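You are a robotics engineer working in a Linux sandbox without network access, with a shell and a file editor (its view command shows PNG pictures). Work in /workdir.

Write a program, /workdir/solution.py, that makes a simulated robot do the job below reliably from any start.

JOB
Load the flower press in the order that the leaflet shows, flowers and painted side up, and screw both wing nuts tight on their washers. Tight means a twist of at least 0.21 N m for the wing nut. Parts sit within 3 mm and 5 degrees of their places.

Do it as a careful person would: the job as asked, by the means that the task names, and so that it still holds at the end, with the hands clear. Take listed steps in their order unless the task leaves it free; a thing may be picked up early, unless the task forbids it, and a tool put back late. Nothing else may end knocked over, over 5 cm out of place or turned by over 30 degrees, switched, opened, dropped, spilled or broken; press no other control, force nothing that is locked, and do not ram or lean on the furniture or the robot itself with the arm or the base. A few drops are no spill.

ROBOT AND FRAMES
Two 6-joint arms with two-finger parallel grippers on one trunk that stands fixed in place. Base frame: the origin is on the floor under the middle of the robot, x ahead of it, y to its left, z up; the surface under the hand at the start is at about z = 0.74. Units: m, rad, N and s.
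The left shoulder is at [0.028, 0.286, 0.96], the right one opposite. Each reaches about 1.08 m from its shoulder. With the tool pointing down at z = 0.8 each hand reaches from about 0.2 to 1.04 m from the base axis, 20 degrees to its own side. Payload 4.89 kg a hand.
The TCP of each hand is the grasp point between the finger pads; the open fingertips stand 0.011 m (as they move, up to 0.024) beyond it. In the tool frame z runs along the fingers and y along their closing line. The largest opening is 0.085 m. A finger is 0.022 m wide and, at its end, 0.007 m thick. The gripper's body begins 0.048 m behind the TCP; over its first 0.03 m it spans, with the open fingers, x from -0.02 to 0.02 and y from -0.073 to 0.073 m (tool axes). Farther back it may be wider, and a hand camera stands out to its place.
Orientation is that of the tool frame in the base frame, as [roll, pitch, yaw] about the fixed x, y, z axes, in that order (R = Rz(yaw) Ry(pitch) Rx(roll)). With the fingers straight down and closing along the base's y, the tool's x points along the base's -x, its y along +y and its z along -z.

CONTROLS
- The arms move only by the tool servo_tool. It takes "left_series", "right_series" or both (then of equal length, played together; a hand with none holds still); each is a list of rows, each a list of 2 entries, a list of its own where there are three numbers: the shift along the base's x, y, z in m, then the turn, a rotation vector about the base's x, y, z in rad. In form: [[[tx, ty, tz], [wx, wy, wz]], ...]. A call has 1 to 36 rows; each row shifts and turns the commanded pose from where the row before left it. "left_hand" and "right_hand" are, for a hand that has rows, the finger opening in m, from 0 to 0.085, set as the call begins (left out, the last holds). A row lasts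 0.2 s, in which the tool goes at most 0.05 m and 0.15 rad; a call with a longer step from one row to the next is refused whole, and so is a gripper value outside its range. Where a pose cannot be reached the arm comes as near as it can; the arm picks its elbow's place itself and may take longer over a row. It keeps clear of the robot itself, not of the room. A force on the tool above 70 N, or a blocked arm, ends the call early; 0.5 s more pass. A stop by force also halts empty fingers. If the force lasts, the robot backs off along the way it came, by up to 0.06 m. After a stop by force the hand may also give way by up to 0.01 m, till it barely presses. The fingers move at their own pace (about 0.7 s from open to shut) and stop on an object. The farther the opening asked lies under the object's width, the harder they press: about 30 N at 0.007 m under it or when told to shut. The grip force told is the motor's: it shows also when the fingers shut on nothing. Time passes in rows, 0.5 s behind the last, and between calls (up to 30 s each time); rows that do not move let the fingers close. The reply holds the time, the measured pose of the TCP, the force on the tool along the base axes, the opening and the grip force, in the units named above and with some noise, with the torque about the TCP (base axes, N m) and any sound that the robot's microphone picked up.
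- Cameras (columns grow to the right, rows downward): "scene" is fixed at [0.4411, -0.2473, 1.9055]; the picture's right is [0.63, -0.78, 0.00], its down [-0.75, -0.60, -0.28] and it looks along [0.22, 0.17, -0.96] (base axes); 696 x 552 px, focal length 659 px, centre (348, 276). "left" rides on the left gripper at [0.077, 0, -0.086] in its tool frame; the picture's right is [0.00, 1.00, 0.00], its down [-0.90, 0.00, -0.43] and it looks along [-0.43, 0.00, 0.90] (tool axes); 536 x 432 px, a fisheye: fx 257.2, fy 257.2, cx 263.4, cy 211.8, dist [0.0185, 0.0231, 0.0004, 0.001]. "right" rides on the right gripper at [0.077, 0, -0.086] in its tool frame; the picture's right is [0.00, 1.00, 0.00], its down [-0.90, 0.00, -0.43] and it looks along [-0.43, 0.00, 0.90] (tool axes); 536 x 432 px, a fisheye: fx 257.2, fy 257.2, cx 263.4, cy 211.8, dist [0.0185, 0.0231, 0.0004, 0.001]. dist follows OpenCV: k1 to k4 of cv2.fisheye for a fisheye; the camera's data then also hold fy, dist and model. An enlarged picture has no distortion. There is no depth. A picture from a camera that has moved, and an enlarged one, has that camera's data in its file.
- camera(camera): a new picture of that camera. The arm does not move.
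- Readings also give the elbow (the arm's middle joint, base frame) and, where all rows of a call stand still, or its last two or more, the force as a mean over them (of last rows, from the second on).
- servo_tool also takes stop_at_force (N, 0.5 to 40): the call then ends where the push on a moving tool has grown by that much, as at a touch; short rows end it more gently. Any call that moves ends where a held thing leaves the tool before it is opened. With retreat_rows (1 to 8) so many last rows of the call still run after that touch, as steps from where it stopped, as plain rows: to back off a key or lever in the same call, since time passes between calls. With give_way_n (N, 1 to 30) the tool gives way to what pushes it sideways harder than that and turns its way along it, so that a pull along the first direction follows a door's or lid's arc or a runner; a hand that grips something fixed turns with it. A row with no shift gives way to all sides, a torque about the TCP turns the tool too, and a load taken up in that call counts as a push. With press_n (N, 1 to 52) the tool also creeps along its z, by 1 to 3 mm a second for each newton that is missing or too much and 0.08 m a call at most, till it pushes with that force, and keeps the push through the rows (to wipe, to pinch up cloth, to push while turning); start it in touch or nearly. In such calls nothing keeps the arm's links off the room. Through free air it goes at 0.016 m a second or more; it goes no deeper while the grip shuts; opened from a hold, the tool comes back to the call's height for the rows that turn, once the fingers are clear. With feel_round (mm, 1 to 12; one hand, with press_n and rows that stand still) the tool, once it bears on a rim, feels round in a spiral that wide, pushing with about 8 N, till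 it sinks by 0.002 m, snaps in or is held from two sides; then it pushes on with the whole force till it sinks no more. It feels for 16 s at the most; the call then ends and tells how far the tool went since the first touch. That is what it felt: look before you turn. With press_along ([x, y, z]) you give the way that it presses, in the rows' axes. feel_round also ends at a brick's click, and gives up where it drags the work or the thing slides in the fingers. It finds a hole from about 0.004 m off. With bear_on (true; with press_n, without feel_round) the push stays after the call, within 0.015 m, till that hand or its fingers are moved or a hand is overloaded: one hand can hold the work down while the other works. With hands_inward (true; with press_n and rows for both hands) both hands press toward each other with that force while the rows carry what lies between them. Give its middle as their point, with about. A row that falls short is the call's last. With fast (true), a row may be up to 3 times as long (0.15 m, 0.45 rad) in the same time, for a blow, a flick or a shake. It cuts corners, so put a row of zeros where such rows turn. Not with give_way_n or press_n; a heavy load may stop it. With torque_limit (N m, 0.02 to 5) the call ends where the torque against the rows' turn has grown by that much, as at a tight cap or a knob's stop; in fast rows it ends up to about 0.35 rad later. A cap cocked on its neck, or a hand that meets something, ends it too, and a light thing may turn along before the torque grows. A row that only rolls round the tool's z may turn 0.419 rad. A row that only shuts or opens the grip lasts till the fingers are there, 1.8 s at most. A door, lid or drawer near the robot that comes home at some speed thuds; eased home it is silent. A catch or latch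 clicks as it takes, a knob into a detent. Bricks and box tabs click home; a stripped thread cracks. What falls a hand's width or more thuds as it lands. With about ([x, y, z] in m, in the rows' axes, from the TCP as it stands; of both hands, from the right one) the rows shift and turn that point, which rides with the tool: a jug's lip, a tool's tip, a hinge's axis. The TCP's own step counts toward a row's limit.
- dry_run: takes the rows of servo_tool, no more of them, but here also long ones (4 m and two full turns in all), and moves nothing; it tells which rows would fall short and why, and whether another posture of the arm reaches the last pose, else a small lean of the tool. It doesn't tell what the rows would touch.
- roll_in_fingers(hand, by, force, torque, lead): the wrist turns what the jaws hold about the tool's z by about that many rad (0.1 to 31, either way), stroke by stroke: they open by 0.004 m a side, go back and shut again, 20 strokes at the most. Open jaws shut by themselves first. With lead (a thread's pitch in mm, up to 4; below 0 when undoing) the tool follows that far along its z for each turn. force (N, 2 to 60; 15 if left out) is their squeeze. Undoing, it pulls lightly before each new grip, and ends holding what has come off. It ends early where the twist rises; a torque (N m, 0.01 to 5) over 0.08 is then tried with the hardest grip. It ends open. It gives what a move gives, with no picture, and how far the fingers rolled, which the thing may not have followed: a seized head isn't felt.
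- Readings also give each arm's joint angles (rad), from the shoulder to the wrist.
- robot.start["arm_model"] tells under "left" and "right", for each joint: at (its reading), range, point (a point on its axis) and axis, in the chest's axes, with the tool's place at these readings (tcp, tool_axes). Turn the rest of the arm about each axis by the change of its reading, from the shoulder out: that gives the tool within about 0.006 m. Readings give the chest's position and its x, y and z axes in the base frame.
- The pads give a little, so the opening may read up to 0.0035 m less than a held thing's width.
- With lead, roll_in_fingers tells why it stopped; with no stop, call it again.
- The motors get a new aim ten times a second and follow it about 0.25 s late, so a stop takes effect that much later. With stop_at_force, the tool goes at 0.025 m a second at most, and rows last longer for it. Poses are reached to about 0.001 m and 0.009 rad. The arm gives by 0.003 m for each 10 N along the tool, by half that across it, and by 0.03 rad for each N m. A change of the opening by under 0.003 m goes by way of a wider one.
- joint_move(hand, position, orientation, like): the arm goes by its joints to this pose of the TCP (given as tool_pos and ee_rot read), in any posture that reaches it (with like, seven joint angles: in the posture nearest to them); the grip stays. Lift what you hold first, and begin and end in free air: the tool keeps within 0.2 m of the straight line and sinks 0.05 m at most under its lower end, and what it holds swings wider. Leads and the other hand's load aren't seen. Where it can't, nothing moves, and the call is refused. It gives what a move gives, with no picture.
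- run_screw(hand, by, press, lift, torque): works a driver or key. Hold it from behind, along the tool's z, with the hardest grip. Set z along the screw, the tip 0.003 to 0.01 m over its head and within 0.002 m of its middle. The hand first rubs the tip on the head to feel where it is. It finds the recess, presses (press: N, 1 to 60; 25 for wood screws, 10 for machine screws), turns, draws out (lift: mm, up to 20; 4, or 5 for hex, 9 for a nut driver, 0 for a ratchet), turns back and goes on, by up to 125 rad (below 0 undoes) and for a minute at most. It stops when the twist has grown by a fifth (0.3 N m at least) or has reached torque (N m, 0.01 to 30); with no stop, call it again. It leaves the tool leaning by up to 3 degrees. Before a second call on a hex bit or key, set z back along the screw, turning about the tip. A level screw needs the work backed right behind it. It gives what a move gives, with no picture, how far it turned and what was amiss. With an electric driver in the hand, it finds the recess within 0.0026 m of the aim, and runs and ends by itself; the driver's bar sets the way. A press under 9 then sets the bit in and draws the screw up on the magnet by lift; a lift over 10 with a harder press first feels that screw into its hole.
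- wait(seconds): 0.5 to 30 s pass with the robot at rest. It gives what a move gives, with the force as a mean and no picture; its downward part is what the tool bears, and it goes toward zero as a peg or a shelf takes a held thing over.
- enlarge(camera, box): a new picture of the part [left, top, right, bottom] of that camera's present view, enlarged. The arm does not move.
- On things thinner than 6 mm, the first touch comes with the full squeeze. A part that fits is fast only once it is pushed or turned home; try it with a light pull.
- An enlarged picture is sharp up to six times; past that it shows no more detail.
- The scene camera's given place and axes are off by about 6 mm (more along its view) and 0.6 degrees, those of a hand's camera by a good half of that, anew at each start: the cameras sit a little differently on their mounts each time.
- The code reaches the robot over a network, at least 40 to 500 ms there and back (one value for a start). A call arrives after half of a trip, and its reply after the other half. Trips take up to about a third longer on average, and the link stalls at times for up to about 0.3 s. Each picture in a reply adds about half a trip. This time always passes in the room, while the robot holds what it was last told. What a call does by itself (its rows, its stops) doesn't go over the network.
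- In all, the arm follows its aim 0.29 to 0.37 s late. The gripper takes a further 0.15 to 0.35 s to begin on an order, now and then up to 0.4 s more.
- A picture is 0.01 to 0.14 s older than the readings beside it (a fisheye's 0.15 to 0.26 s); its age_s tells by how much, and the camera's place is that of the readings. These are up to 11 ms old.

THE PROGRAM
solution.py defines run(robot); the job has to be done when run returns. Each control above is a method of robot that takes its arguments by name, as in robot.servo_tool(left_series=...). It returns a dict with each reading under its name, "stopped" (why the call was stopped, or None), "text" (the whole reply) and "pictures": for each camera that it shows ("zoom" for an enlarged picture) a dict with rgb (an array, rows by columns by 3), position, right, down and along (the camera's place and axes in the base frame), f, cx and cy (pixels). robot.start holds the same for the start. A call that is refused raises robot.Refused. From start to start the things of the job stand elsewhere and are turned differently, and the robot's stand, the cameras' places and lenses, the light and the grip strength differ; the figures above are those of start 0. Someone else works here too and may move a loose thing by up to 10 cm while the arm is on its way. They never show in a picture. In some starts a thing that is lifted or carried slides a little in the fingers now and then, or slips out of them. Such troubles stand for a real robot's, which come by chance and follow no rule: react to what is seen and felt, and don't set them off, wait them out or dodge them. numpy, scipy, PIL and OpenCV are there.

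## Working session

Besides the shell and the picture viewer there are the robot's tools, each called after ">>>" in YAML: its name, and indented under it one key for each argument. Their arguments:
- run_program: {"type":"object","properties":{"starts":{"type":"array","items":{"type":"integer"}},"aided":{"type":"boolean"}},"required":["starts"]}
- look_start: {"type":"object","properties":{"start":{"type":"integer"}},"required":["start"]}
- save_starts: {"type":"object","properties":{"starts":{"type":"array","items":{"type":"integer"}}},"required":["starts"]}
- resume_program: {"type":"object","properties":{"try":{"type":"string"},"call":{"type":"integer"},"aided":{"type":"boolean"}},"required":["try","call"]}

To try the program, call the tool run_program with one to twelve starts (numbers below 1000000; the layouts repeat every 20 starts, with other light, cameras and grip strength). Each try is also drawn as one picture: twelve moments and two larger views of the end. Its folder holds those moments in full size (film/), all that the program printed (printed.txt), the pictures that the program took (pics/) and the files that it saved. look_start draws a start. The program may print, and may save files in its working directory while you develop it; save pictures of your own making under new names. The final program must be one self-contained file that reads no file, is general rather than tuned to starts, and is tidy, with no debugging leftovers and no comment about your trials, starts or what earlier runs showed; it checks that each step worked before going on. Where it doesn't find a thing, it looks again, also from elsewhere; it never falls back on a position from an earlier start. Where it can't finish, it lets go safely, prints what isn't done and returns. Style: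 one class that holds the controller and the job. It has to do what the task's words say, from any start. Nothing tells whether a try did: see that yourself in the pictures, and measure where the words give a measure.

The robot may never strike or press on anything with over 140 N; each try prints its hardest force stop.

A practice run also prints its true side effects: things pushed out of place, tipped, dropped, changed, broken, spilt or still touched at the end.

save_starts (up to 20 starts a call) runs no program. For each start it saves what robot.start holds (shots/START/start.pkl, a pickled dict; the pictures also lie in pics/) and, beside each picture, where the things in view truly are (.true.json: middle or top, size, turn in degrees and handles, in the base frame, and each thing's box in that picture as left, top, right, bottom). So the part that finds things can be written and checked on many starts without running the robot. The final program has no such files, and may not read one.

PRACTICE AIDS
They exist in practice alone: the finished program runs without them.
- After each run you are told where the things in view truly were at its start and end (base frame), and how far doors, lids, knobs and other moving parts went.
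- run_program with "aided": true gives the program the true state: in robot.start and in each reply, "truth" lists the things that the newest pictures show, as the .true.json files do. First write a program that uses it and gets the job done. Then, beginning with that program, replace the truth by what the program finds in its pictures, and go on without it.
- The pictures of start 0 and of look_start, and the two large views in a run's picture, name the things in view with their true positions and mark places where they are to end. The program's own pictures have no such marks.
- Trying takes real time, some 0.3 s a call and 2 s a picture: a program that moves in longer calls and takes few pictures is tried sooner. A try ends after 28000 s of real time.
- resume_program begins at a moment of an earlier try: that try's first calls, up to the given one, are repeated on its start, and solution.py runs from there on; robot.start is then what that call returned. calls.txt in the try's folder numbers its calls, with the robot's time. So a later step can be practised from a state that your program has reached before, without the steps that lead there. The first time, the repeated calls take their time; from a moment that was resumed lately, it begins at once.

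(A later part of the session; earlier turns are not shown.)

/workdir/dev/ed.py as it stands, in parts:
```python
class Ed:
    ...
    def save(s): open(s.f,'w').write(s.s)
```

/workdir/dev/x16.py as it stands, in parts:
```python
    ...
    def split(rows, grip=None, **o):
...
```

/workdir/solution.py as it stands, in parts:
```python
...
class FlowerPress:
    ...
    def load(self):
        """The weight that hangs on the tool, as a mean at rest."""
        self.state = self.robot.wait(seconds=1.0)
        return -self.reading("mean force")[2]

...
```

>>> run_program:
  starts: [288,289,290,291,292,293,294,295,296,297,298,299]
  aided: false

```text
start 288: the program ran to its end; ended at 938 s after 459 calls; force stops 0; side effects: none; picture: runs/051_start288/film.png
truly, at the start (base frame, m): flower press base middle [0.763, 0.028, 0.77], turned -71.0 degrees; corrugated spacer middle [0.734, 0.211, 0.764], turned -5.0 degrees; flower blotter middle [0.741, 0.289, 0.763], turned -5.0 degrees; pink blotter middle [0.709, -0.14, 0.763], turned 2.0 degrees; corrugated spacer middle [0.711, -0.218, 0.764], turned 2.0 degrees; flower blotter middle [0.715, -0.374, 0.763], turned 2.0 degrees; pink blotter middle [0.754, 0.444, 0.763], turned -5.0 degrees; corrugated spacer middle [0.747, 0.367, 0.764], turned -5.0 degrees; press top board middle [0.713, -0.296, 0.766], turned 2.0 degrees; washer middle [0.618, 0.238, 0.762], turned -95.0 degrees; washer middle [0.591, -0.16, 0.762], turned -88.0 degrees; wing nut middle [0.655, -0.055, 0.749], turned -156.0 degrees; wing nut middle [0.552, -0.204, 0.749], turned 60.0 degrees; blotter tray middle [0.722, 0.329, 0.753], turned -95.0 degrees; spacer tray middle [0.69, -0.257, 0.753], turned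 -88.0 degrees
truly, at the end (base frame, m): flower press base middle [0.763, 0.032, 0.77], turned -71.0 degrees; corrugated spacer middle [0.763, 0.033, 0.767], turned -72.0 degrees; flower blotter middle [0.763, 0.033, 0.762], turned -72.0 degrees; pink blotter middle [0.762, 0.032, 0.772], turned -71.0 degrees; corrugated spacer middle [0.762, 0.032, 0.775], turned -71.0 degrees; flower blotter middle [0.762, 0.033, 0.77], turned -72.0 degrees; pink blotter middle [0.762, 0.032, 0.764], turned -71.0 degrees; corrugated spacer middle [0.763, 0.033, 0.759], turned -72.0 degrees; press top board middle [0.763, 0.033, 0.781], turned -71.0 degrees; washer middle [0.74, 0.098, 0.786], turned -100.0 degrees; washer middle [0.785, -0.034, 0.786], turned -88.0 degrees; wing nut middle [0.785, -0.034, 0.796], turned 179.0 degrees; wing nut middle [0.74, 0.099, 0.796], turned 31.0 degrees; blotter tray middle [0.722, 0.329, 0.753], turned -95.0 degrees; spacer tray middle [0.69, -0.257, 0.753], turned -88.0 degrees
The press is loaded and both wing nuts are tight.

start 289: the program ran to its end; ended at 943 s after 434 calls; force stops 0; side effects: none; picture: runs/051_start289/film.png
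truly, at the start (base frame, m): flower press base middle [0.622, -0.057, 0.77], turned -171.0 degrees; corrugated spacer middle [0.607, 0.086, 0.764], turned -6.0 degrees; flower blotter middle [0.616, 0.163, 0.763], turned -6.0 degrees; pink blotter middle [0.601, -0.263, 0.763], turned 12.0 degrees; corrugated spacer middle [0.618, -0.339, 0.764], turned 12.0 degrees; flower blotter middle [0.652, -0.491, 0.763], turned 12.0 degrees; pink blotter middle [0.633, 0.318, 0.763], turned -6.0 degrees; corrugated spacer middle [0.624, 0.241, 0.764], turned -6.0 degrees; press top board middle [0.635, -0.415, 0.767], turned 12.0 degrees; washer middle [0.491, 0.116, 0.762], turned -96.0 degrees; washer middle [0.49, -0.305, 0.762], turned -78.0 degrees; wing nut middle [0.708, 0.406, 0.749], turned 24.0 degrees; wing nut middle [0.681, -0.151, 0.749], turned -168.0 degrees; spacer tray middle [0.605, -0.382, 0.753], turned -78.0 degrees; blotter tray middle [0.598, 0.204, 0.753], turned -96.0 degrees; flower press leaflet middle [0.891, 0.019, 0.873], turned -87.0 degrees
truly, at the end (base frame, m): flower press base middle [0.622, -0.058, 0.77], turned -172.0 degrees; corrugated spacer middle [0.623, -0.057, 0.767], turned 8.0 degrees; flower blotter middle [0.623, -0.058, 0.762], turned 8.0 degrees; pink blotter middle [0.622, -0.058, 0.772], turned 8.0 degrees; corrugated spacer middle [0.622, -0.058, 0.775], turned 8.0 degrees; flower blotter middle [0.623, -0.058, 0.77], turned 8.0 degrees; pink blotter middle [0.623, -0.058, 0.764], turned 8.0 degrees; corrugated spacer middle [0.623, -0.057, 0.759], turned 8.0 degrees; press top board middle [0.623, -0.057, 0.781], turned 8.0 degrees; washer middle [0.553, -0.068, 0.786], turned -106.0 degrees; washer middle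 [0.692, -0.049, 0.786], turned -69.0 degrees; wing nut middle [0.553, -0.068, 0.796], turned -18.0 degrees; wing nut middle [0.692, -0.048, 0.796], turned 162.0 degrees; spacer tray middle [0.605, -0.382, 0.753], turned -78.0 degrees; blotter tray middle [0.598, 0.204, 0.753], turned -96.0 degrees
The press is loaded and both wing nuts are tight.

start 290: the program ran to its end; ended at 866 s after 471 calls; force stops 0; side effects: none; picture: runs/051_start290/film.png
truly, at the start (base frame, m): flower press base middle [0.573, -0.051, 0.77], turned -87.0 degrees; corrugated spacer middle [0.608, 0.132, 0.764], turned 8.0 degrees; flower blotter middle [0.597, 0.209, 0.763], turned 8.0 degrees; pink blotter middle [0.562, -0.213, 0.763], turned 1.0 degrees; corrugated spacer middle [0.563, -0.291, 0.764], turned 1.0 degrees; flower blotter middle [0.565, -0.447, 0.763], turned 1.0 degrees; pink blotter middle [0.574, 0.364, 0.763], turned 8.0 degrees; corrugated spacer middle [0.585, 0.286, 0.764], turned 8.0 degrees; press top board middle [0.564, -0.369, 0.767], turned 1.0 degrees; washer middle [0.489, 0.132, 0.762], turned -82.0 degrees; washer middle [0.444, -0.232, 0.762], turned -89.0 degrees; wing nut middle [0.469, -0.011, 0.749], turned -130.0 degrees; wing nut middle [0.609, -0.553, 0.749], turned 81.0 degrees; blotter tray middle [0.569, 0.245, 0.753], turned -82.0 degrees; spacer tray middle [0.542, -0.33, 0.753], turned -89.0 degrees; flower press leaflet middle [0.87, -0.01, 0.873], turned -101.0 degrees
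truly, at the end (base frame, m): flower press base middle [0.572, -0.052, 0.77], turned -88.0 degrees; corrugated spacer middle [0.572, -0.052, 0.767], turned -88.0 degrees; flower blotter middle [0.573, -0.051, 0.762], turned -89.0 degrees; pink blotter middle [0.572, -0.053, 0.772], turned -88.0 degrees; corrugated spacer middle [0.572, -0.052, 0.775], turned -88.0 degrees; flower blotter middle [0.573, -0.052, 0.77], turned -88.0 degrees; pink blotter middle [0.573, -0.051, 0.764], turned -88.0 degrees; corrugated spacer middle [0.573, -0.051, 0.759], turned -88.0 degrees; press top board middle [0.573, -0.051, 0.781], turned -88.0 degrees; washer middle [0.575, -0.121, 0.786], turned -78.0 degrees; washer middle [0.57, 0.018, 0.786], turned -69.0 degrees; wing nut middle [0.57, 0.018, 0.796], turned -154.0 degrees; wing nut middle [0.575, -0.122, 0.796], turned 80.0 degrees; spacer tray middle [0.542, -0.33, 0.753], turned -89.0 degrees; blotter tray middle [0.569, 0.245, 0.753], turned -82.0 degrees
The press is loaded and both wing nuts are tight.

start 291: the program ran to its end; ended at 750 s after 422 calls; force stops 0; side effects: none; picture: runs/051_start291/film.png
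truly, at the start (base frame, m): flower press base middle [0.43, -0.117, 0.77], turned -79.0 degrees; corrugated spacer middle [0.61, 0.07, 0.764], turned 10.0 degrees; flower blotter middle [0.597, 0.147, 0.763], turned 10.0 degrees; pink blotter middle [0.549, -0.345, 0.763], turned 13.0 degrees; corrugated spacer middle [0.566, -0.421, 0.764], turned 13.0 degrees; flower blotter middle [0.601, -0.573, 0.763], turned 13.0 degrees; pink blotter middle [0.571, 0.301, 0.763], turned 10.0 degrees; corrugated spacer middle [0.584, 0.224, 0.764], turned 10.0 degrees; press top board middle [0.584, -0.497, 0.767], turned 13.0 degrees; washer middle [0.491, 0.067, 0.762], turned -80.0 degrees; washer middle [0.438, -0.388, 0.762], turned -77.0 degrees; wing nut middle [0.658, -0.163, 0.749], turned 38.0 degrees; wing nut middle [0.632, -0.227, 0.749], turned -63.0 degrees; spacer tray middle [0.554, -0.464, 0.753], turned -77.0 degrees; blotter tray middle [0.569, 0.182, 0.753], turned -80.0 degrees; flower press leaflet middle [0.847, -0.191, 0.873], turned -90.0 degrees
truly, at the end (base frame, m): flower press base middle [0.43, -0.118, 0.77], turned -78.0 degrees; corrugated spacer middle [0.43, -0.117, 0.767], turned -78.0 degrees; flower blotter middle [0.431, -0.117, 0.762], turned -78.0 degrees; pink blotter middle [0.431, -0.117, 0.772], turned -78.0 degrees; corrugated spacer middle [0.43, -0.117, 0.775], turned -78.0 degrees; flower blotter middle [0.43, -0.117, 0.77], turned -78.0 degrees; pink blotter middle [0.43, -0.117, 0.764], turned -78.0 degrees; corrugated spacer middle [0.43, -0.117, 0.759], turned -78.0 degrees; press top board middle [0.43, -0.117, 0.781], turned -78.0 degrees; washer middle [0.445, -0.186, 0.786], turned -70.0 degrees; washer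 middle [0.417, -0.049, 0.786], turned -66.0 degrees; wing nut middle [0.416, -0.049, 0.796], turned 20.0 degrees; wing nut middle [0.444, -0.186, 0.796], turned -87.0 degrees; spacer tray middle [0.554, -0.464, 0.753], turned -77.0 degrees; blotter tray middle [0.569, 0.182, 0.753], turned -80.0 degrees
The press is loaded and both wing nuts are tight.

start 292: the program ran to its end; ended at 794 s after 434 calls; force stops 0; side effects: none; picture: runs/051_start292/film.png
truly, at the start (base frame, m): flower press base middle [0.749, 0.054, 0.77], turned 37.0 degrees; corrugated spacer middle [0.794, 0.249, 0.764], turned 7.0 degrees; flower blotter middle [0.784, 0.326, 0.763], turned 7.0 degrees; pink blotter middle [0.755, -0.151, 0.763], turned 13.0 degrees; corrugated spacer middle [0.772, -0.227, 0.764], turned 13.0 degrees; flower blotter middle [0.807, -0.379, 0.763], turned 13.0 degrees; pink blotter middle [0.765, 0.481, 0.763], turned 7.0 degrees; corrugated spacer middle [0.775, 0.404, 0.764], turned 7.0 degrees; press top board middle [0.79, -0.303, 0.767], turned 13.0 degrees; washer middle [0.675, 0.251, 0.762], turned -83.0 degrees; washer middle [0.644, -0.194, 0.762], turned -77.0 degrees; wing nut middle [0.581, 0.002, 0.749], turned -29.0 degrees; wing nut middle [0.612, 0.136, 0.749], turned 74.0 degrees; blotter tray middle [0.758, 0.362, 0.753], turned -83.0 degrees; spacer tray middle [0.76, -0.27, 0.753], turned -77.0 degrees
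truly, at the end (base frame, m): flower press base middle [0.749, 0.052, 0.77], turned 36.0 degrees; corrugated spacer middle [0.749, 0.051, 0.767], turned 36.0 degrees; flower blotter middle [0.749, 0.052, 0.762], turned 36.0 degrees; pink blotter middle [0.75, 0.051, 0.772], turned 36.0 degrees; corrugated spacer middle [0.75, 0.051, 0.775], turned 36.0 degrees; flower blotter middle [0.749, 0.052, 0.77], turned 36.0 degrees; pink blotter middle [0.749, 0.052, 0.764], turned 36.0 degrees; corrugated spacer middle [0.749, 0.052, 0.759], turned 36.0 degrees; press top board middle [0.75, 0.052, 0.781], turned 36.0 degrees; washer middle [0.806, 0.093, 0.786], turned -78.0 degrees; washer middle [0.693, 0.01, 0.786], turned -66.0 degrees; wing nut middle [0.693, 0.01, 0.796], turned -55.0 degrees; wing nut middle [0.806, 0.093, 0.796], turned 44.0 degrees; blotter tray middle [0.758, 0.362, 0.753], turned -83.0 degrees; spacer tray middle [0.76, -0.27, 0.753], turned -77.0 degrees
The press is loaded and both wing nuts are tight.

start 293: the program ran to its end; ended at 917 s after 494 calls; force stops 0; side effects: none; picture: runs/051_start293/film.png
truly, at the start (base frame, m): flower press base middle [0.572, -0.062, 0.77], turned 31.0 degrees; corrugated spacer middle [0.713, 0.094, 0.764], turned -2.0 degrees; flower blotter middle [0.716, 0.172, 0.763], turned -2.0 degrees; pink blotter middle [0.676, -0.259, 0.763], turned 8.0 degrees; corrugated spacer middle [0.687, -0.337, 0.764], turned 8.0 degrees; flower blotter middle [0.71, -0.491, 0.763], turned 8.0 degrees; pink blotter middle [0.722, 0.328, 0.763], turned -2.0 degrees; corrugated spacer middle [0.719, 0.25, 0.764], turned -2.0 degrees; press top board middle [0.699, -0.414, 0.767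], turned 8.0 degrees; washer middle [0.596, 0.115, 0.762], turned -92.0 degrees; washer middle [0.562, -0.293, 0.762], turned -82.0 degrees; wing nut middle [0.661, 0.471, 0.749], turned -152.0 degrees; wing nut middle [0.714, -0.064, 0.749], turned 52.0 degrees; spacer tray middle [0.671, -0.378, 0.753], turned -82.0 degrees; blotter tray middle [0.696, 0.211, 0.753], turned -92.0 degrees; flower press leaflet middle [0.983, -0.075, 0.873], turned -80.0 degrees
truly, at the end (base frame, m): flower press base middle [0.573, -0.065, 0.77], turned 30.0 degrees; corrugated spacer middle [0.574, -0.064, 0.767], turned 30.0 degrees; flower blotter middle [0.574, -0.065, 0.762], turned 30.0 degrees; pink blotter middle [0.574, -0.064, 0.772], turned 30.0 degrees; corrugated spacer middle [0.574, -0.064, 0.775], turned 31.0 degrees; flower blotter middle [0.574, -0.064, 0.77], turned 30.0 degrees; pink blotter middle [0.574, -0.065, 0.764], turned 30.0 degrees; corrugated spacer middle [0.573, -0.065, 0.759], turned 30.0 degrees; press top board middle [0.573, -0.065, 0.781], turned 31.0 degrees; washer middle [0.513, -0.1, 0.786], turned -95.0 degrees; washer middle [0.634, -0.03, 0.786], turned -74.0 degrees; wing nut middle [0.513, -0.1, 0.796], turned 173.0 degrees; wing nut middle [0.634, -0.029, 0.796], turned 16.0 degrees; spacer tray middle [0.671, -0.378, 0.753], turned -82.0 degrees; blotter tray middle [0.696, 0.212, 0.753], turned -92.0 degrees
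The press is loaded and both wing nuts are tight.

start 294: the program ran to its end; ended at 827 s after 430 calls; force stops 0; side effects: none; picture: runs/051_start294/film.png
truly, at the start (base frame, m): flower press base middle [0.635, -0.116, 0.77], turned -11.0 degrees; corrugated spacer middle [0.705, 0.112, 0.764], turned 19.0 degrees; flower blotter middle [0.68, 0.185, 0.763], turned 19.0 degrees; pink blotter middle [0.713, -0.318, 0.763], turned -7.0 degrees; corrugated spacer middle [0.703, -0.396, 0.764], turned -7.0 degrees; flower blotter middle [0.685, -0.551, 0.763], turned -7.0 degrees; pink blotter middle [0.63, 0.333, 0.763], turned 19.0 degrees; corrugated spacer middle [0.655, 0.259, 0.764], turned 19.0 degrees; press top board middle [0.694, -0.473, 0.767], turned -7.0 degrees; washer middle [0.588, 0.09, 0.762], turned -71.0 degrees; washer middle [0.593, -0.321, 0.762], turned -97.0 degrees; wing nut middle [0.489, -0.09, 0.749], turned 40.0 degrees; wing nut middle [0.573, -0.211, 0.749], turned 41.0 degrees; blotter tray middle [0.647, 0.215, 0.753], turned -71.0 degrees; spacer tray middle [0.677, -0.432, 0.753], turned -97.0 degrees
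truly, at the end (base frame, m): flower press base middle [0.637, -0.116, 0.77], turned -11.0 degrees; corrugated spacer middle [0.637, -0.116, 0.767], turned -11.0 degrees; flower blotter middle [0.636, -0.116, 0.762], turned -10.0 degrees; pink blotter middle [0.637, -0.116, 0.772], turned -11.0 degrees; corrugated spacer middle [0.637, -0.116, 0.775], turned -10.0 degrees; flower blotter middle [0.637, -0.116, 0.77], turned -11.0 degrees; pink blotter middle [0.637, -0.116, 0.764], turned -11.0 degrees; corrugated spacer middle [0.637, -0.116, 0.759], turned -11.0 degrees; press top board middle [0.636, -0.116, 0.781], turned -10.0 degrees; washer middle [0.568, -0.103, 0.786], turned -65.0 degrees; washer middle [0.705, -0.129, 0.786], turned -106.0 degrees; wing nut middle [0.568, -0.103, 0.796], turned 10.0 degrees; wing nut middle [0.705, -0.129, 0.796], turned 12.0 degrees; spacer tray middle [0.677, -0.432, 0.753], turned -97.0 degrees; blotter tray middle [0.647, 0.215, 0.753], turned -71.0 degrees
The press is loaded and both wing nuts are tight.

start 295: the program ran to its end; ended at 872 s after 495 calls; force stops 0; side effects: none; picture: runs/051_start295/film.png
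truly, at the start (base frame, m): flower press base middle [0.755, -0.013, 0.77], turned -177.0 degrees; corrugated spacer middle [0.734, 0.15, 0.764], turned 3.0 degrees; flower blotter middle [0.73, 0.228, 0.763], turned 3.0 degrees; pink blotter middle [0.713, -0.192, 0.763], turned -1.0 degrees; corrugated spacer middle [0.712, -0.27, 0.764], turned -1.0 degrees; flower blotter middle [0.709, -0.426, 0.763], turned -1.0 degrees; pink blotter middle [0.722, 0.384, 0.763], turned 3.0 degrees; corrugated spacer middle [0.726, 0.306, 0.764], turned 3.0 degrees; press top board middle [0.71, -0.348, 0.767], turned -1.0 degrees; washer middle [0.616, 0.161, 0.762], turned -87.0 degrees; washer middle [0.595, -0.207, 0.762], turned -91.0 degrees; wing nut middle [0.542, -0.034, 0.749], turned 112.0 degrees; wing nut middle [0.774, -0.556, 0.749], turned 87.0 degrees; spacer tray middle [0.689, -0.308, 0.753], turned -91.0 degrees; blotter tray middle [0.706, 0.266, 0.753], turned -87.0 degrees
truly, at the end (base frame, m): flower press base middle [0.76, -0.015, 0.77], turned 177.0 degrees; corrugated spacer middle [0.761, -0.015, 0.767], turned -3.0 degrees; flower blotter middle [0.76, -0.015, 0.762], turned -3.0 degrees; pink blotter middle [0.76, -0.014, 0.772], turned -3.0 degrees; corrugated spacer middle [0.761, -0.016, 0.775], turned -3.0 degrees; flower blotter middle [0.76, -0.016, 0.77], turned -3.0 degrees; pink blotter middle [0.761, -0.015, 0.764], turned -3.0 degrees; corrugated spacer middle [0.76, -0.015, 0.759], turned -3.0 degrees; press top board middle [0.761, -0.016, 0.781], turned -3.0 degrees; washer middle [0.691, -0.012, 0.786], turned -89.0 degrees; washer middle [0.83, -0.019, 0.786], turned -100.0 degrees; wing nut middle [0.69, -0.012,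 0.796], turned 76.0 degrees; wing nut middle [0.83, -0.018, 0.796], turned 97.0 degrees; spacer tray middle [0.689, -0.308, 0.753], turned -91.0 degrees; blotter tray middle [0.706, 0.266, 0.753], turned -87.0 degrees
The press is loaded and both wing nuts are tight.

start 296: the program ran to its end; ended at 809 s after 446 calls; force stops 0; side effects: none; picture: runs/051_start296/film.png
truly, at the start (base frame, m): flower press base middle [0.688, -0.11, 0.77], turned -78.0 degrees; corrugated spacer middle [0.749, 0.108, 0.764], turned 8.0 degrees; flower blotter middle [0.739, 0.186, 0.763], turned 8.0 degrees; pink blotter middle [0.749, -0.274, 0.763], turned 1.0 degrees; corrugated spacer middle [0.751, -0.352, 0.764], turned 1.0 degrees; flower blotter middle [0.753, -0.508, 0.763], turned 1.0 degrees; pink blotter middle [0.719, 0.34, 0.763], turned 8.0 degrees; corrugated spacer middle [0.729, 0.263, 0.764], turned 8.0 degrees; press top board middle [0.752, -0.43, 0.767], turned 1.0 degrees; washer middle [0.63, 0.11, 0.762], turned -82.0 degrees; washer middle [0.631, -0.293, 0.762], turned -89.0 degrees; wing nut middle [0.52, 0.08, 0.749], turned 140.0 degrees; wing nut middle [0.756, -0.619, 0.749], turned -36.0 degrees; spacer tray middle [0.729, -0.391, 0.753], turned -89.0 degrees; blotter tray middle [0.712, 0.221, 0.753], turned -82.0 degrees
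truly, at the end (base frame, m): flower press base middle [0.689, -0.11, 0.77], turned -78.0 degrees; corrugated spacer middle [0.69, -0.11, 0.767], turned -78.0 degrees; flower blotter middle [0.689, -0.11, 0.762], turned -78.0 degrees; pink blotter middle [0.689, -0.11, 0.772], turned -78.0 degrees; corrugated spacer middle [0.689, -0.109, 0.775], turned -78.0 degrees; flower blotter middle [0.689, -0.11, 0.77], turned -78.0 degrees; pink blotter middle [0.69, -0.111, 0.764], turned -78.0 degrees; corrugated spacer middle [0.689, -0.109, 0.759], turned -78.0 degrees; press top board middle [0.688, -0.11, 0.781], turned -78.0 degrees; washer middle [0.675, -0.041, 0.786], turned -76.0 degrees; washer middle [0.703, -0.178, 0.786], turned -88.0 degrees; wing nut middle [0.675, -0.042, 0.796], turned 108.0 degrees; wing nut middle [0.703, -0.178, 0.796], turned -62.0 degrees; spacer tray middle [0.729, -0.391, 0.753], turned -89.0 degrees; blotter tray middle [0.712, 0.221, 0.753], turned -82.0 degrees
The press is loaded and both wing nuts are tight.

start 297: the program ran to its end; ended at 894 s after 450 calls; force stops 0; side effects: none; picture: runs/051_start297/film.png
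truly, at the start (base frame, m): flower press base middle [0.676, 0.022, 0.77], turned 150.0 degrees; corrugated spacer middle [0.683, 0.202, 0.764], turned -5.0 degrees; flower blotter middle [0.689, 0.28, 0.763], turned -5.0 degrees; pink blotter middle [0.7, -0.16, 0.763], turned -5.0 degrees; corrugated spacer middle [0.693, -0.238, 0.764], turned -5.0 degrees; flower blotter middle [0.681, -0.394, 0.763], turned -5.0 degrees; pink blotter middle [0.703, 0.435, 0.763], turned -5.0 degrees; corrugated spacer middle [0.696, 0.358, 0.764], turned -5.0 degrees; press top board middle [0.687, -0.316, 0.767], turned -5.0 degrees; washer middle [0.566, 0.229, 0.762], turned -95.0 degrees; washer middle [0.581, -0.168, 0.762], turned -95.0 degrees; wing nut middle [0.485, 0.388, 0.749], turned 23.0 degrees; wing nut middle [0.494, -0.268, 0.749], turned 17.0 degrees; blotter tray middle [0.671, 0.321, 0.753], turned -95.0 degrees; spacer tray middle [0.668, -0.275, 0.753], turned -95.0 degrees; flower press leaflet middle [0.954, 0.054, 0.873], turned -88.0 degrees
truly, at the end (base frame, m): flower press base middle [0.678, 0.021, 0.77], turned 150.0 degrees; corrugated spacer middle [0.679, 0.021, 0.767], turned -30.0 degrees; flower blotter middle [0.679, 0.021, 0.762], turned -30.0 degrees; pink blotter middle [0.679, 0.021, 0.772], turned -30.0 degrees; corrugated spacer middle [0.678, 0.02, 0.775], turned -30.0 degrees; flower blotter middle [0.679, 0.021, 0.77], turned -30.0 degrees; pink blotter middle [0.679, 0.021, 0.764], turned -30.0 degrees; corrugated spacer middle [0.679, 0.021, 0.759], turned -30.0 degrees; press top board middle [0.678, 0.022, 0.781], turned -30.0 degrees; washer middle [0.618, 0.056, 0.786], turned -101.0 degrees; washer middle [0.739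, -0.014, 0.786], turned -101.0 degrees; wing nut middle [0.618, 0.056, 0.796], turned -18.0 degrees; wing nut middle [0.739, -0.014, 0.796], turned -14.0 degrees; blotter tray middle [0.671, 0.321, 0.753], turned -95.0 degrees; spacer tray middle [0.668, -0.275, 0.753], turned -95.0 degrees
The press is loaded and both wing nuts are tight.

start 298: the program ran to its end; ended at 882 s after 456 calls; force stops 0; side effects: none; picture: runs/051_start298/film.png
truly, at the start (base frame, m): flower press base middle [0.57, 0.017, 0.77], turned -94.0 degrees; corrugated spacer middle [0.57, 0.203, 0.764], turned 4.0 degrees; flower blotter middle [0.565, 0.281, 0.763], turned 4.0 degrees; pink blotter middle [0.566, -0.164, 0.763], turned 1.0 degrees; corrugated spacer middle [0.567, -0.242, 0.764], turned 1.0 degrees; flower blotter middle [0.569, -0.398, 0.763], turned 1.0 degrees; pink blotter middle [0.554, 0.436, 0.763], turned 4.0 degrees; corrugated spacer middle [0.56, 0.359, 0.764], turned 4.0 degrees; press top board middle [0.568, -0.32, 0.767], turned 1.0 degrees; washer middle [0.451, 0.212, 0.762], turned -86.0 degrees; washer middle [0.448, -0.182, 0.762], turned -89.0 degrees; wing nut middle [0.386, -0.005, 0.749], turned -130.0 degrees; wing nut middle [0.46, -0.055, 0.749], turned -170.0 degrees; spacer tray middle [0.545, -0.281, 0.753], turned -89.0 degrees; blotter tray middle [0.54, 0.318, 0.753], turned -86.0 degrees; flower press leaflet middle [0.865, -0.081, 0.873], turned -87.0 degrees
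truly, at the end (base frame, m): flower press base middle [0.571, 0.018, 0.77], turned -94.0 degrees; corrugated spacer middle [0.57, 0.019, 0.767], turned 86.0 degrees; flower blotter middle [0.57, 0.019, 0.762], turned 86.0 degrees; pink blotter middle [0.571, 0.019, 0.772], turned 86.0 degrees; corrugated spacer middle [0.571, 0.019, 0.775], turned 86.0 degrees; flower blotter middle [0.57, 0.019, 0.77], turned 86.0 degrees; pink blotter middle [0.571, 0.019, 0.764], turned 86.0 degrees; corrugated spacer middle [0.571, 0.019, 0.759], turned 86.0 degrees; press top board middle [0.57, 0.019, 0.781], turned 85.0 degrees; washer middle [0.565, -0.051, 0.786], turned -86.0 degrees; washer middle [0.576, 0.088, 0.786], turned -88.0 degrees; wing nut middle [0.565, -0.051, 0.796], turned -167.0 degrees; wing nut middle [0.576, 0.088, 0.796], turned 164.0 degrees; blotter tray middle [0.54, 0.318, 0.753], turned -86.0 degrees; spacer tray middle [0.545, -0.281, 0.753], turned -89.0 degrees
The press is loaded and both wing nuts are tight.

start 299: the program ran to its end; ended at 870 s after 482 calls; force stops 0; side effects: none; picture: runs/051_start299/film.png
truly, at the start (base frame, m): flower press base middle [0.68, 0.012, 0.77], turned 148.0 degrees; corrugated spacer middle [0.744, 0.171, 0.764], turned -3.0 degrees; flower blotter middle [0.747, 0.249, 0.763], turned -3.0 degrees; pink blotter middle [0.717, -0.145, 0.763], turned -1.0 degrees; corrugated spacer middle [0.715, -0.223, 0.764], turned -1.0 degrees; flower blotter middle [0.712, -0.379, 0.763], turned -1.0 degrees; pink blotter middle [0.754, 0.405, 0.763], turned -3.0 degrees; corrugated spacer middle [0.751, 0.327, 0.764], turned -3.0 degrees; press top board middle [0.713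, -0.301, 0.767], turned -1.0 degrees; washer middle [0.627, 0.193, 0.762], turned -93.0 degrees; washer middle [0.599, -0.16, 0.762], turned -91.0 degrees; wing nut middle [0.542, 0.347, 0.749], turned -105.0 degrees; wing nut middle [0.534, -0.12, 0.749], turned 161.0 degrees; spacer tray middle [0.692, -0.262, 0.753], turned -91.0 degrees; blotter tray middle [0.727, 0.289, 0.753], turned -93.0 degrees
truly, at the end (base frame, m): flower press base middle [0.681, 0.014, 0.77], turned 147.0 degrees; corrugated spacer middle [0.681, 0.014, 0.767], turned -33.0 degrees; flower blotter middle [0.681, 0.014, 0.762], turned -33.0 degrees; pink blotter middle [0.68, 0.014, 0.772], turned -33.0 degrees; corrugated spacer middle [0.68, 0.014, 0.775], turned -32.0 degrees; flower blotter middle [0.681, 0.014, 0.77], turned -33.0 degrees; pink blotter middle [0.681, 0.014, 0.764], turned -33.0 degrees; corrugated spacer middle [0.681, 0.014, 0.759], turned -33.0 degrees; press top board middle [0.681, 0.014, 0.781], turned -33.0 degrees; washer middle [0.622, 0.052, 0.786], turned -97.0 degrees; washer middle [0.739, -0.024, 0.786], turned -93.0 degrees; wing nut middle [0.622, 0.052, 0.796], turned -138.0 degrees; wing nut middle [0.74, -0.024, 0.796], turned 140.0 degrees; spacer tray middle [0.692, -0.262, 0.753], turned -91.0 degrees; blotter tray middle [0.727, 0.289, 0.753], turned -93.0 degrees
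The press is loaded and both wing nuts are tight.
```

```bash
cd /workdir && cat dev/recov.py | head -80; echo ------; python3 dev/recov.py 051 2>&1 | tail -80; ls runs/051_start288 runs/051_start288/film; ls runs/051_start288/pics | tail -12
```

```text
import sys,glob,json,re,numpy as np
for d in sorted(glob.glob(f'/workdir/runs/{sys.argv[1]}_start*')):
    fs=sorted(glob.glob(d+'/pics/*.json'))
    P=[(f.split('/')[-1][:-5],json.load(open(f))['position']) for f in fs if 'zoom' not in f and 'scene' not in f and '/000_' not in f]
    trail=[(n,np.round(p[:2],2).tolist()) for n,p in P if 1.058<p[2]<1.074]
    high=sum(p[2]>1.074 for n,p in P)
    waits=[l.split()[0] for l in open(d+'/calls.txt') if 'wait' in l]
    print(d[-3:],'search looks',high,'looks along a lost way',trail,'waits',waits)
------
288 search looks 16 looks along a lost way [] waits ['230', '263', '294', '331']
289 search looks 17 looks along a lost way [] waits ['216', '249', '278', '313']
290 search looks 21 looks along a lost way [] waits ['227', '270', '293', '300', '321', '349']
291 search looks 21 looks along a lost way [] waits ['225', '267', '294', '320']
292 search looks 16 looks along a lost way [] waits ['220', '250', '279', '308']
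293 search looks 17 looks along a lost way [] waits ['260', '297', '328', '365']
294 search looks 16 looks along a lost way [] waits ['215', '247', '278', '307']
295 search looks 17 looks along a lost way [('390_left', [0.54, -0.03])] waits ['226', '259', '286', '292', '311', '364', '369']
296 search looks 17 looks along a lost way [] waits ['209', '239', '266', '272', '290', '323']
297 search looks 15 looks along a lost way [] waits ['232', '263', '294', '323']
298 search looks 26 looks along a lost way [] waits ['214', '259', '290', '329']
299 search looks 15 looks along a lost way [('339_right', [0.53, -0.12])] waits ['230', '263', '318', '348']
runs/051_start288:
calls.txt
film
film.png
pics
printed.txt
solution.py

runs/051_start288/film:
00_0s.png
01_34s.png
02_75s.png
03_113s.png
04_163s.png
05_230s.png
06_289s.png
07_403s.png
08_553s.png
09_686s.png
10_806s.png
11_938s.png
389_zoom.json
389_zoom.png
448_right.json
448_right.png
449_zoom.json
449_zoom.png
503_right.json
503_right.png
504_zoom.json
504_zoom.png
511_right.json
511_right.png
```

```bash
cd /workdir && tail -40 runs/051_start288/calls.txt | cut -c1-260; echo
```

```text
420 839.5 s servo_tool
421 843.8 s servo_tool
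422 847.2 s servo_tool
423 848.5 s servo_tool
424 852.7 s servo_tool
425 856.2 s servo_tool
426 857.4 s servo_tool
427 858.6 s servo_tool
428 862.9 s servo_tool
429 866.3 s servo_tool
430 867.6 s servo_tool
431 871.7 s servo_tool
432 875.1 s servo_tool
433 879.4 s servo_tool
434 882.9 s servo_tool
435 884.1 s servo_tool
436 885.3 s servo_tool
437 889.6 s servo_tool
438 893.0 s servo_tool
439 894.3 s servo_tool
440 895.5 s servo_tool
441 898.9 s servo_tool
442 900.9 s servo_tool
443 903.4 s servo_tool
444 908.2 s servo_tool
445 910.3 s servo_tool
446 911.7 s servo_tool
447 913.9 s servo_tool
448 914.4 s camera
449 915.0 s enlarge
450 917.3 s servo_tool
451 919.8 s servo_tool
452 923.5 s servo_tool
453 926.3 s servo_tool
454 927.9 s servo_tool
455 930.2 s servo_tool
456 930.8 s camera
457 932.2 s servo_tool
458 933.7 s servo_tool
459 938.3 s servo_tool
```

```bash
cd /workdir && python3 - <<'E'
import glob,json,numpy as np
from PIL import Image, ImageDraw
ds=sorted(glob.glob('runs/051_start*'))
W,H=402,324
sheet=Image.new('RGB',(W*4,H*3))
for i,d in enumerate(ds):
    fs=[f for f in sorted(glob.glob(d+'/pics/*.png')) if 'zoom' not in f and 'scene' not in f]
    im=Image.open(fs[-1]).convert('RGB').resize((W,H),Image.LANCZOS)
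    ImageDraw.Draw(im).text((5,5),d[-3:]+' '+fs[-1].split('/')[-1],fill=(255,0,0))
    sheet.paste(im,((i%4)*W,(i//4)*H))
sheet.save('/tmp/end051.png')
for s in ('295','299'):
    print(s)
    for f in sorted(glob.glob(f'runs/051_start{s}/pics/*.json')):
        n=f.split('/')[-1][:-5]
        if int(n[:3])>290:
            print('  ',n,np.round(json.load(open(f))['position'],3))
E
grep -n "def " solution.py | sed -n 45,160p
```

```text
295
   294_left [ 0.606 -0.017  0.915]
   295_zoom [ 0.606 -0.017  0.915]
   306_left [ 0.685 -0.016  0.933]
   307_zoom [ 0.685 -0.016  0.933]
   310_right [ 0.57  -0.302  1.084]
   312_right [ 0.769 -0.541  0.932]
   315_right [ 0.774 -0.553  0.93 ]
   316_zoom [ 0.774 -0.553  0.93 ]
   320_right [ 0.826 -0.011  0.932]
   321_zoom [ 0.826 -0.011  0.932]
   323_right [ 0.774 -0.554  0.933]
   324_zoom [ 0.774 -0.554  0.933]
   343_right [ 0.734 -0.016  0.931]
   344_zoom [ 0.734 -0.016  0.931]
   351_right [0.778 0.051 0.928]
   352_zoom [0.778 0.051 0.928]
   362_right [ 0.828 -0.01   0.934]
   363_zoom [ 0.828 -0.01   0.934]
   365_right [ 0.572 -0.301  1.085]
   368_left [0.57  0.296 1.086]
   370_left [ 0.546 -0.025  0.928]
   371_zoom [ 0.546 -0.025  0.928]
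   373_left [ 0.683 -0.016  0.938]
   374_zoom [ 0.683 -0.016  0.938]
   376_left [ 0.54  -0.034  0.93 ]
   377_zoom [ 0.54  -0.034  0.93 ]
   387_left [ 0.686 -0.015  0.935]
   388_zoom [ 0.686 -0.015  0.935]
   390_left [ 0.543 -0.031  1.064]
   392_left [ 0.525 -0.092  0.93 ]
   393_zoom [ 0.525 -0.092  0.93 ]
   395_left [ 0.684 -0.018  0.939]
   396_zoom [ 0.684 -0.018  0.939]
   398_left [ 0.526 -0.09   0.928]
   399_zoom [ 0.526 -0.09   0.928]
   407_left [0.65  0.052 0.927]
   408_zoom [0.65  0.052 0.927]
   421_left [ 0.687 -0.017  0.935]
   422_zoom [ 0.687 -0.017  0.935]
   424_left [ 0.69  -0.012  0.935]
   425_zoom [ 0.69  -0.012  0.935]
   483_right [ 0.83  -0.017  0.932]
   484_zoom [ 0.83  -0.017  0.932]
   537_right [ 0.688 -0.012  0.935]
   538_zoom [ 0.688 -0.012  0.935]
   546_right [ 0.7   -0.011  0.934]
299
   291_zoom [0.628 0.198 0.933]
   299_left [0.539 0.049 0.914]
   300_zoom [0.539 0.049 0.914]
   311_left [0.618 0.05  0.935]
   312_zoom [0.618 0.05  0.935]
   315_right [ 0.573 -0.302  1.083]
   317_right [ 0.532 -0.12   0.934]
   318_zoom [ 0.532 -0.12   0.934]
   321_right [ 0.738 -0.024  0.934]
   322_zoom [ 0.738 -0.024  0.934]
   324_right [ 0.536 -0.118  0.929]
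   325_zoom [ 0.536 -0.118  0.929]
   335_right [ 0.74  -0.023  0.934]
   336_zoom [ 0.74  -0.023  0.934]
   339_right [ 0.534 -0.119  1.066]
   341_right [ 0.53 -0.18  0.93]
   342_zoom [ 0.53 -0.18  0.93]
   344_right [ 0.739 -0.021  0.935]
   345_zoom [ 0.739 -0.021  0.935]
   347_right [ 0.53  -0.181  0.931]
   348_zoom [ 0.53  -0.181  0.931]
   357_right [ 0.66  -0.016  0.927]
   358_zoom [ 0.66  -0.016  0.927]
   368_right [ 0.738 -0.022  0.934]
   369_zoom [ 0.738 -0.022  0.934]
   372_left [0.569 0.297 1.085]
   374_left [0.541 0.348 0.931]
   375_zoom [0.541 0.348 0.931]
   378_left [0.618 0.052 0.937]
   379_zoom [0.618 0.052 0.937]
   381_left [0.544 0.348 0.929]
   382_zoom [0.544 0.348 0.929]
   390_left [ 0.6   -0.022  0.926]
   391_zoom [ 0.6   -0.022  0.926]
   401_left [0.622 0.052 0.935]
   402_zoom [0.622 0.052 0.935]
   404_left [0.619 0.05  0.935]
   405_zoom [0.619 0.05  0.936]
   458_left [ 0.738 -0.025  0.936]
   459_zoom [ 0.738 -0.025  0.936]
   524_left [0.62  0.049 0.936]
   525_zoom [0.62  0.049 0.936]
   532_left [0.629 0.048 0.935]
401:def nut_outline(eye):
412:def find_edges(view, outline, pose, reach, falling=None):
442:def edge_misses(view, edges, pose, camera=None):
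448:def robust_solve(misses, spread, scale, start=0.0):
461:def fit_outline(view, outline, start, spread, reaches, falling=None, parts=3):
480:def best_fit(view, outline, starts, spread, reaches, parts=3):
492:def face_colours(view, kind, sheet):
499:def tipped(view, pose):
506:def fit_sheet(view, kind, rough):
517:def fallen_nut(view, rough):
534:def nut_sink(view, nut):
543:def slid(pose, shifts, sinks, pitches):
552:    def __init__(self, robot):
573:    def reading(self, name):
576:    def tool(self):
581:    def from_shoulder(self, pose, hand):
586:    def stretch(self, pose, hand):
589:    def wall_lean(self, pose):
593:    def by_wall(self, thing):
596:    def servo(self, rows, grip=None, **options):
608:    def move(self, *poses, pace=0.04, grip=None):
614:    def travel(self, pose, grip=None):
624:    def carry(self, place):
636:    def advance(self, pose, pace, force):
641:    def lower(self, z, pace, force):
644:    def settle(self, pose, within, lever=0.0):
656:    def reach_down(self, pose, clear, opening):
665:    def load(self):
670:    def grip(self, opening):
673:    def park(self):
676:    def use(self, hand):
683:    def as_view(self, picture):
697:    def look(self):
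702:    def look_from(self, pose):
709:    def look_closely(self, view, point, half=45):
718:    def top(self, above=0.0):
722:    def bolt(self, end):
725:    def fit_base(self, view, pose, sides, sink=FIXED, reaches=(10, 6, 3, 2), known=None):
737:    def base_guesses(self, view, near, radius, yaws, least):
744:    def spot_base(self, view, rough, sides):
753:    def look_over(self, base, x):
758:    def search_base(self):
775:    def calibrate(self, hand):
788:        def misses(step):
802:    def inspect(self, x):
819:    def measure_bolt(self, end):
829:    def spot(self, view, kind, near, radius):
841:    def credible(self, kind, pose, score):
849:    def grounded(self, view, kind, pose):
858:    def find(self, kind, hands):
883:    def on_bolt(self, pose):
886:    def measure_sheet(self, kind, rough):
902:    def measure_small(self, kind, rough):
919:    def fit_small(self, view, kind, rough):
935:    def take(self, thing, width, opening, depth, least, along=0.0, lean=np.eye(4)):
956:    def hold(self, thing, width):
964:    def grips(self, width):
968:    def check_hold(self, width):
972:    def lose_hold(self):
978:    def release(self, opening):
982:    def let_go(self):
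993:    def measure_held(self, kind):
1023:    def lay_sheet(self, kind):
1030:    def pick_sheet(self, kind):
1044:    def take_sheet(self, kind, sheet, along):
1062:    def push_along(self, sheet, way):
1070:    def thread_sheet(self, kind):
1075:        def place(gap, x=0.0, y=0.0):
1094:    def sheet_lies(self, kind, laid):
1120:    def nearer_hands(self, end):
1123:    def hand_for(self, end, spare):
1127:    def inward(self):
1131:    def fetch_small(self, kind, end):
1140:    def thread_small(self, kind, end, tip):
1142:        def place(gap):
1166:    def holds_on(self, own_weight):
1175:    def board_stays(self, view):
1181:    def take_washer(self, washer):
1196:    def lay_washer(self, end):
1203:    def washer_lies(self, end, laid):
1212:    def take_nut(self, nut):
1227:    def stand_on_board(self):
1237:    def nut_at(self, place):
1245:    def take_awkward(self, nut):
1270:    def bring_to_board(self, nut):
1285:    def start_nut(self, end):
1308:    def on_end(self, kind, end):
1318:    def nut_stands(self, end, laid):
1325:    def above_seat(self):
1329:    def stroke(self, hard):
1344:    def leave_wings(self, back=0.0):
1350:    def screw_down(self, end):
1377:    def slide_back(self, _):
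1392:    def attempt(self, act, check, subject):
1411:    def steps(self):
1425:    def do_job(self):
1441:def run(robot):
```

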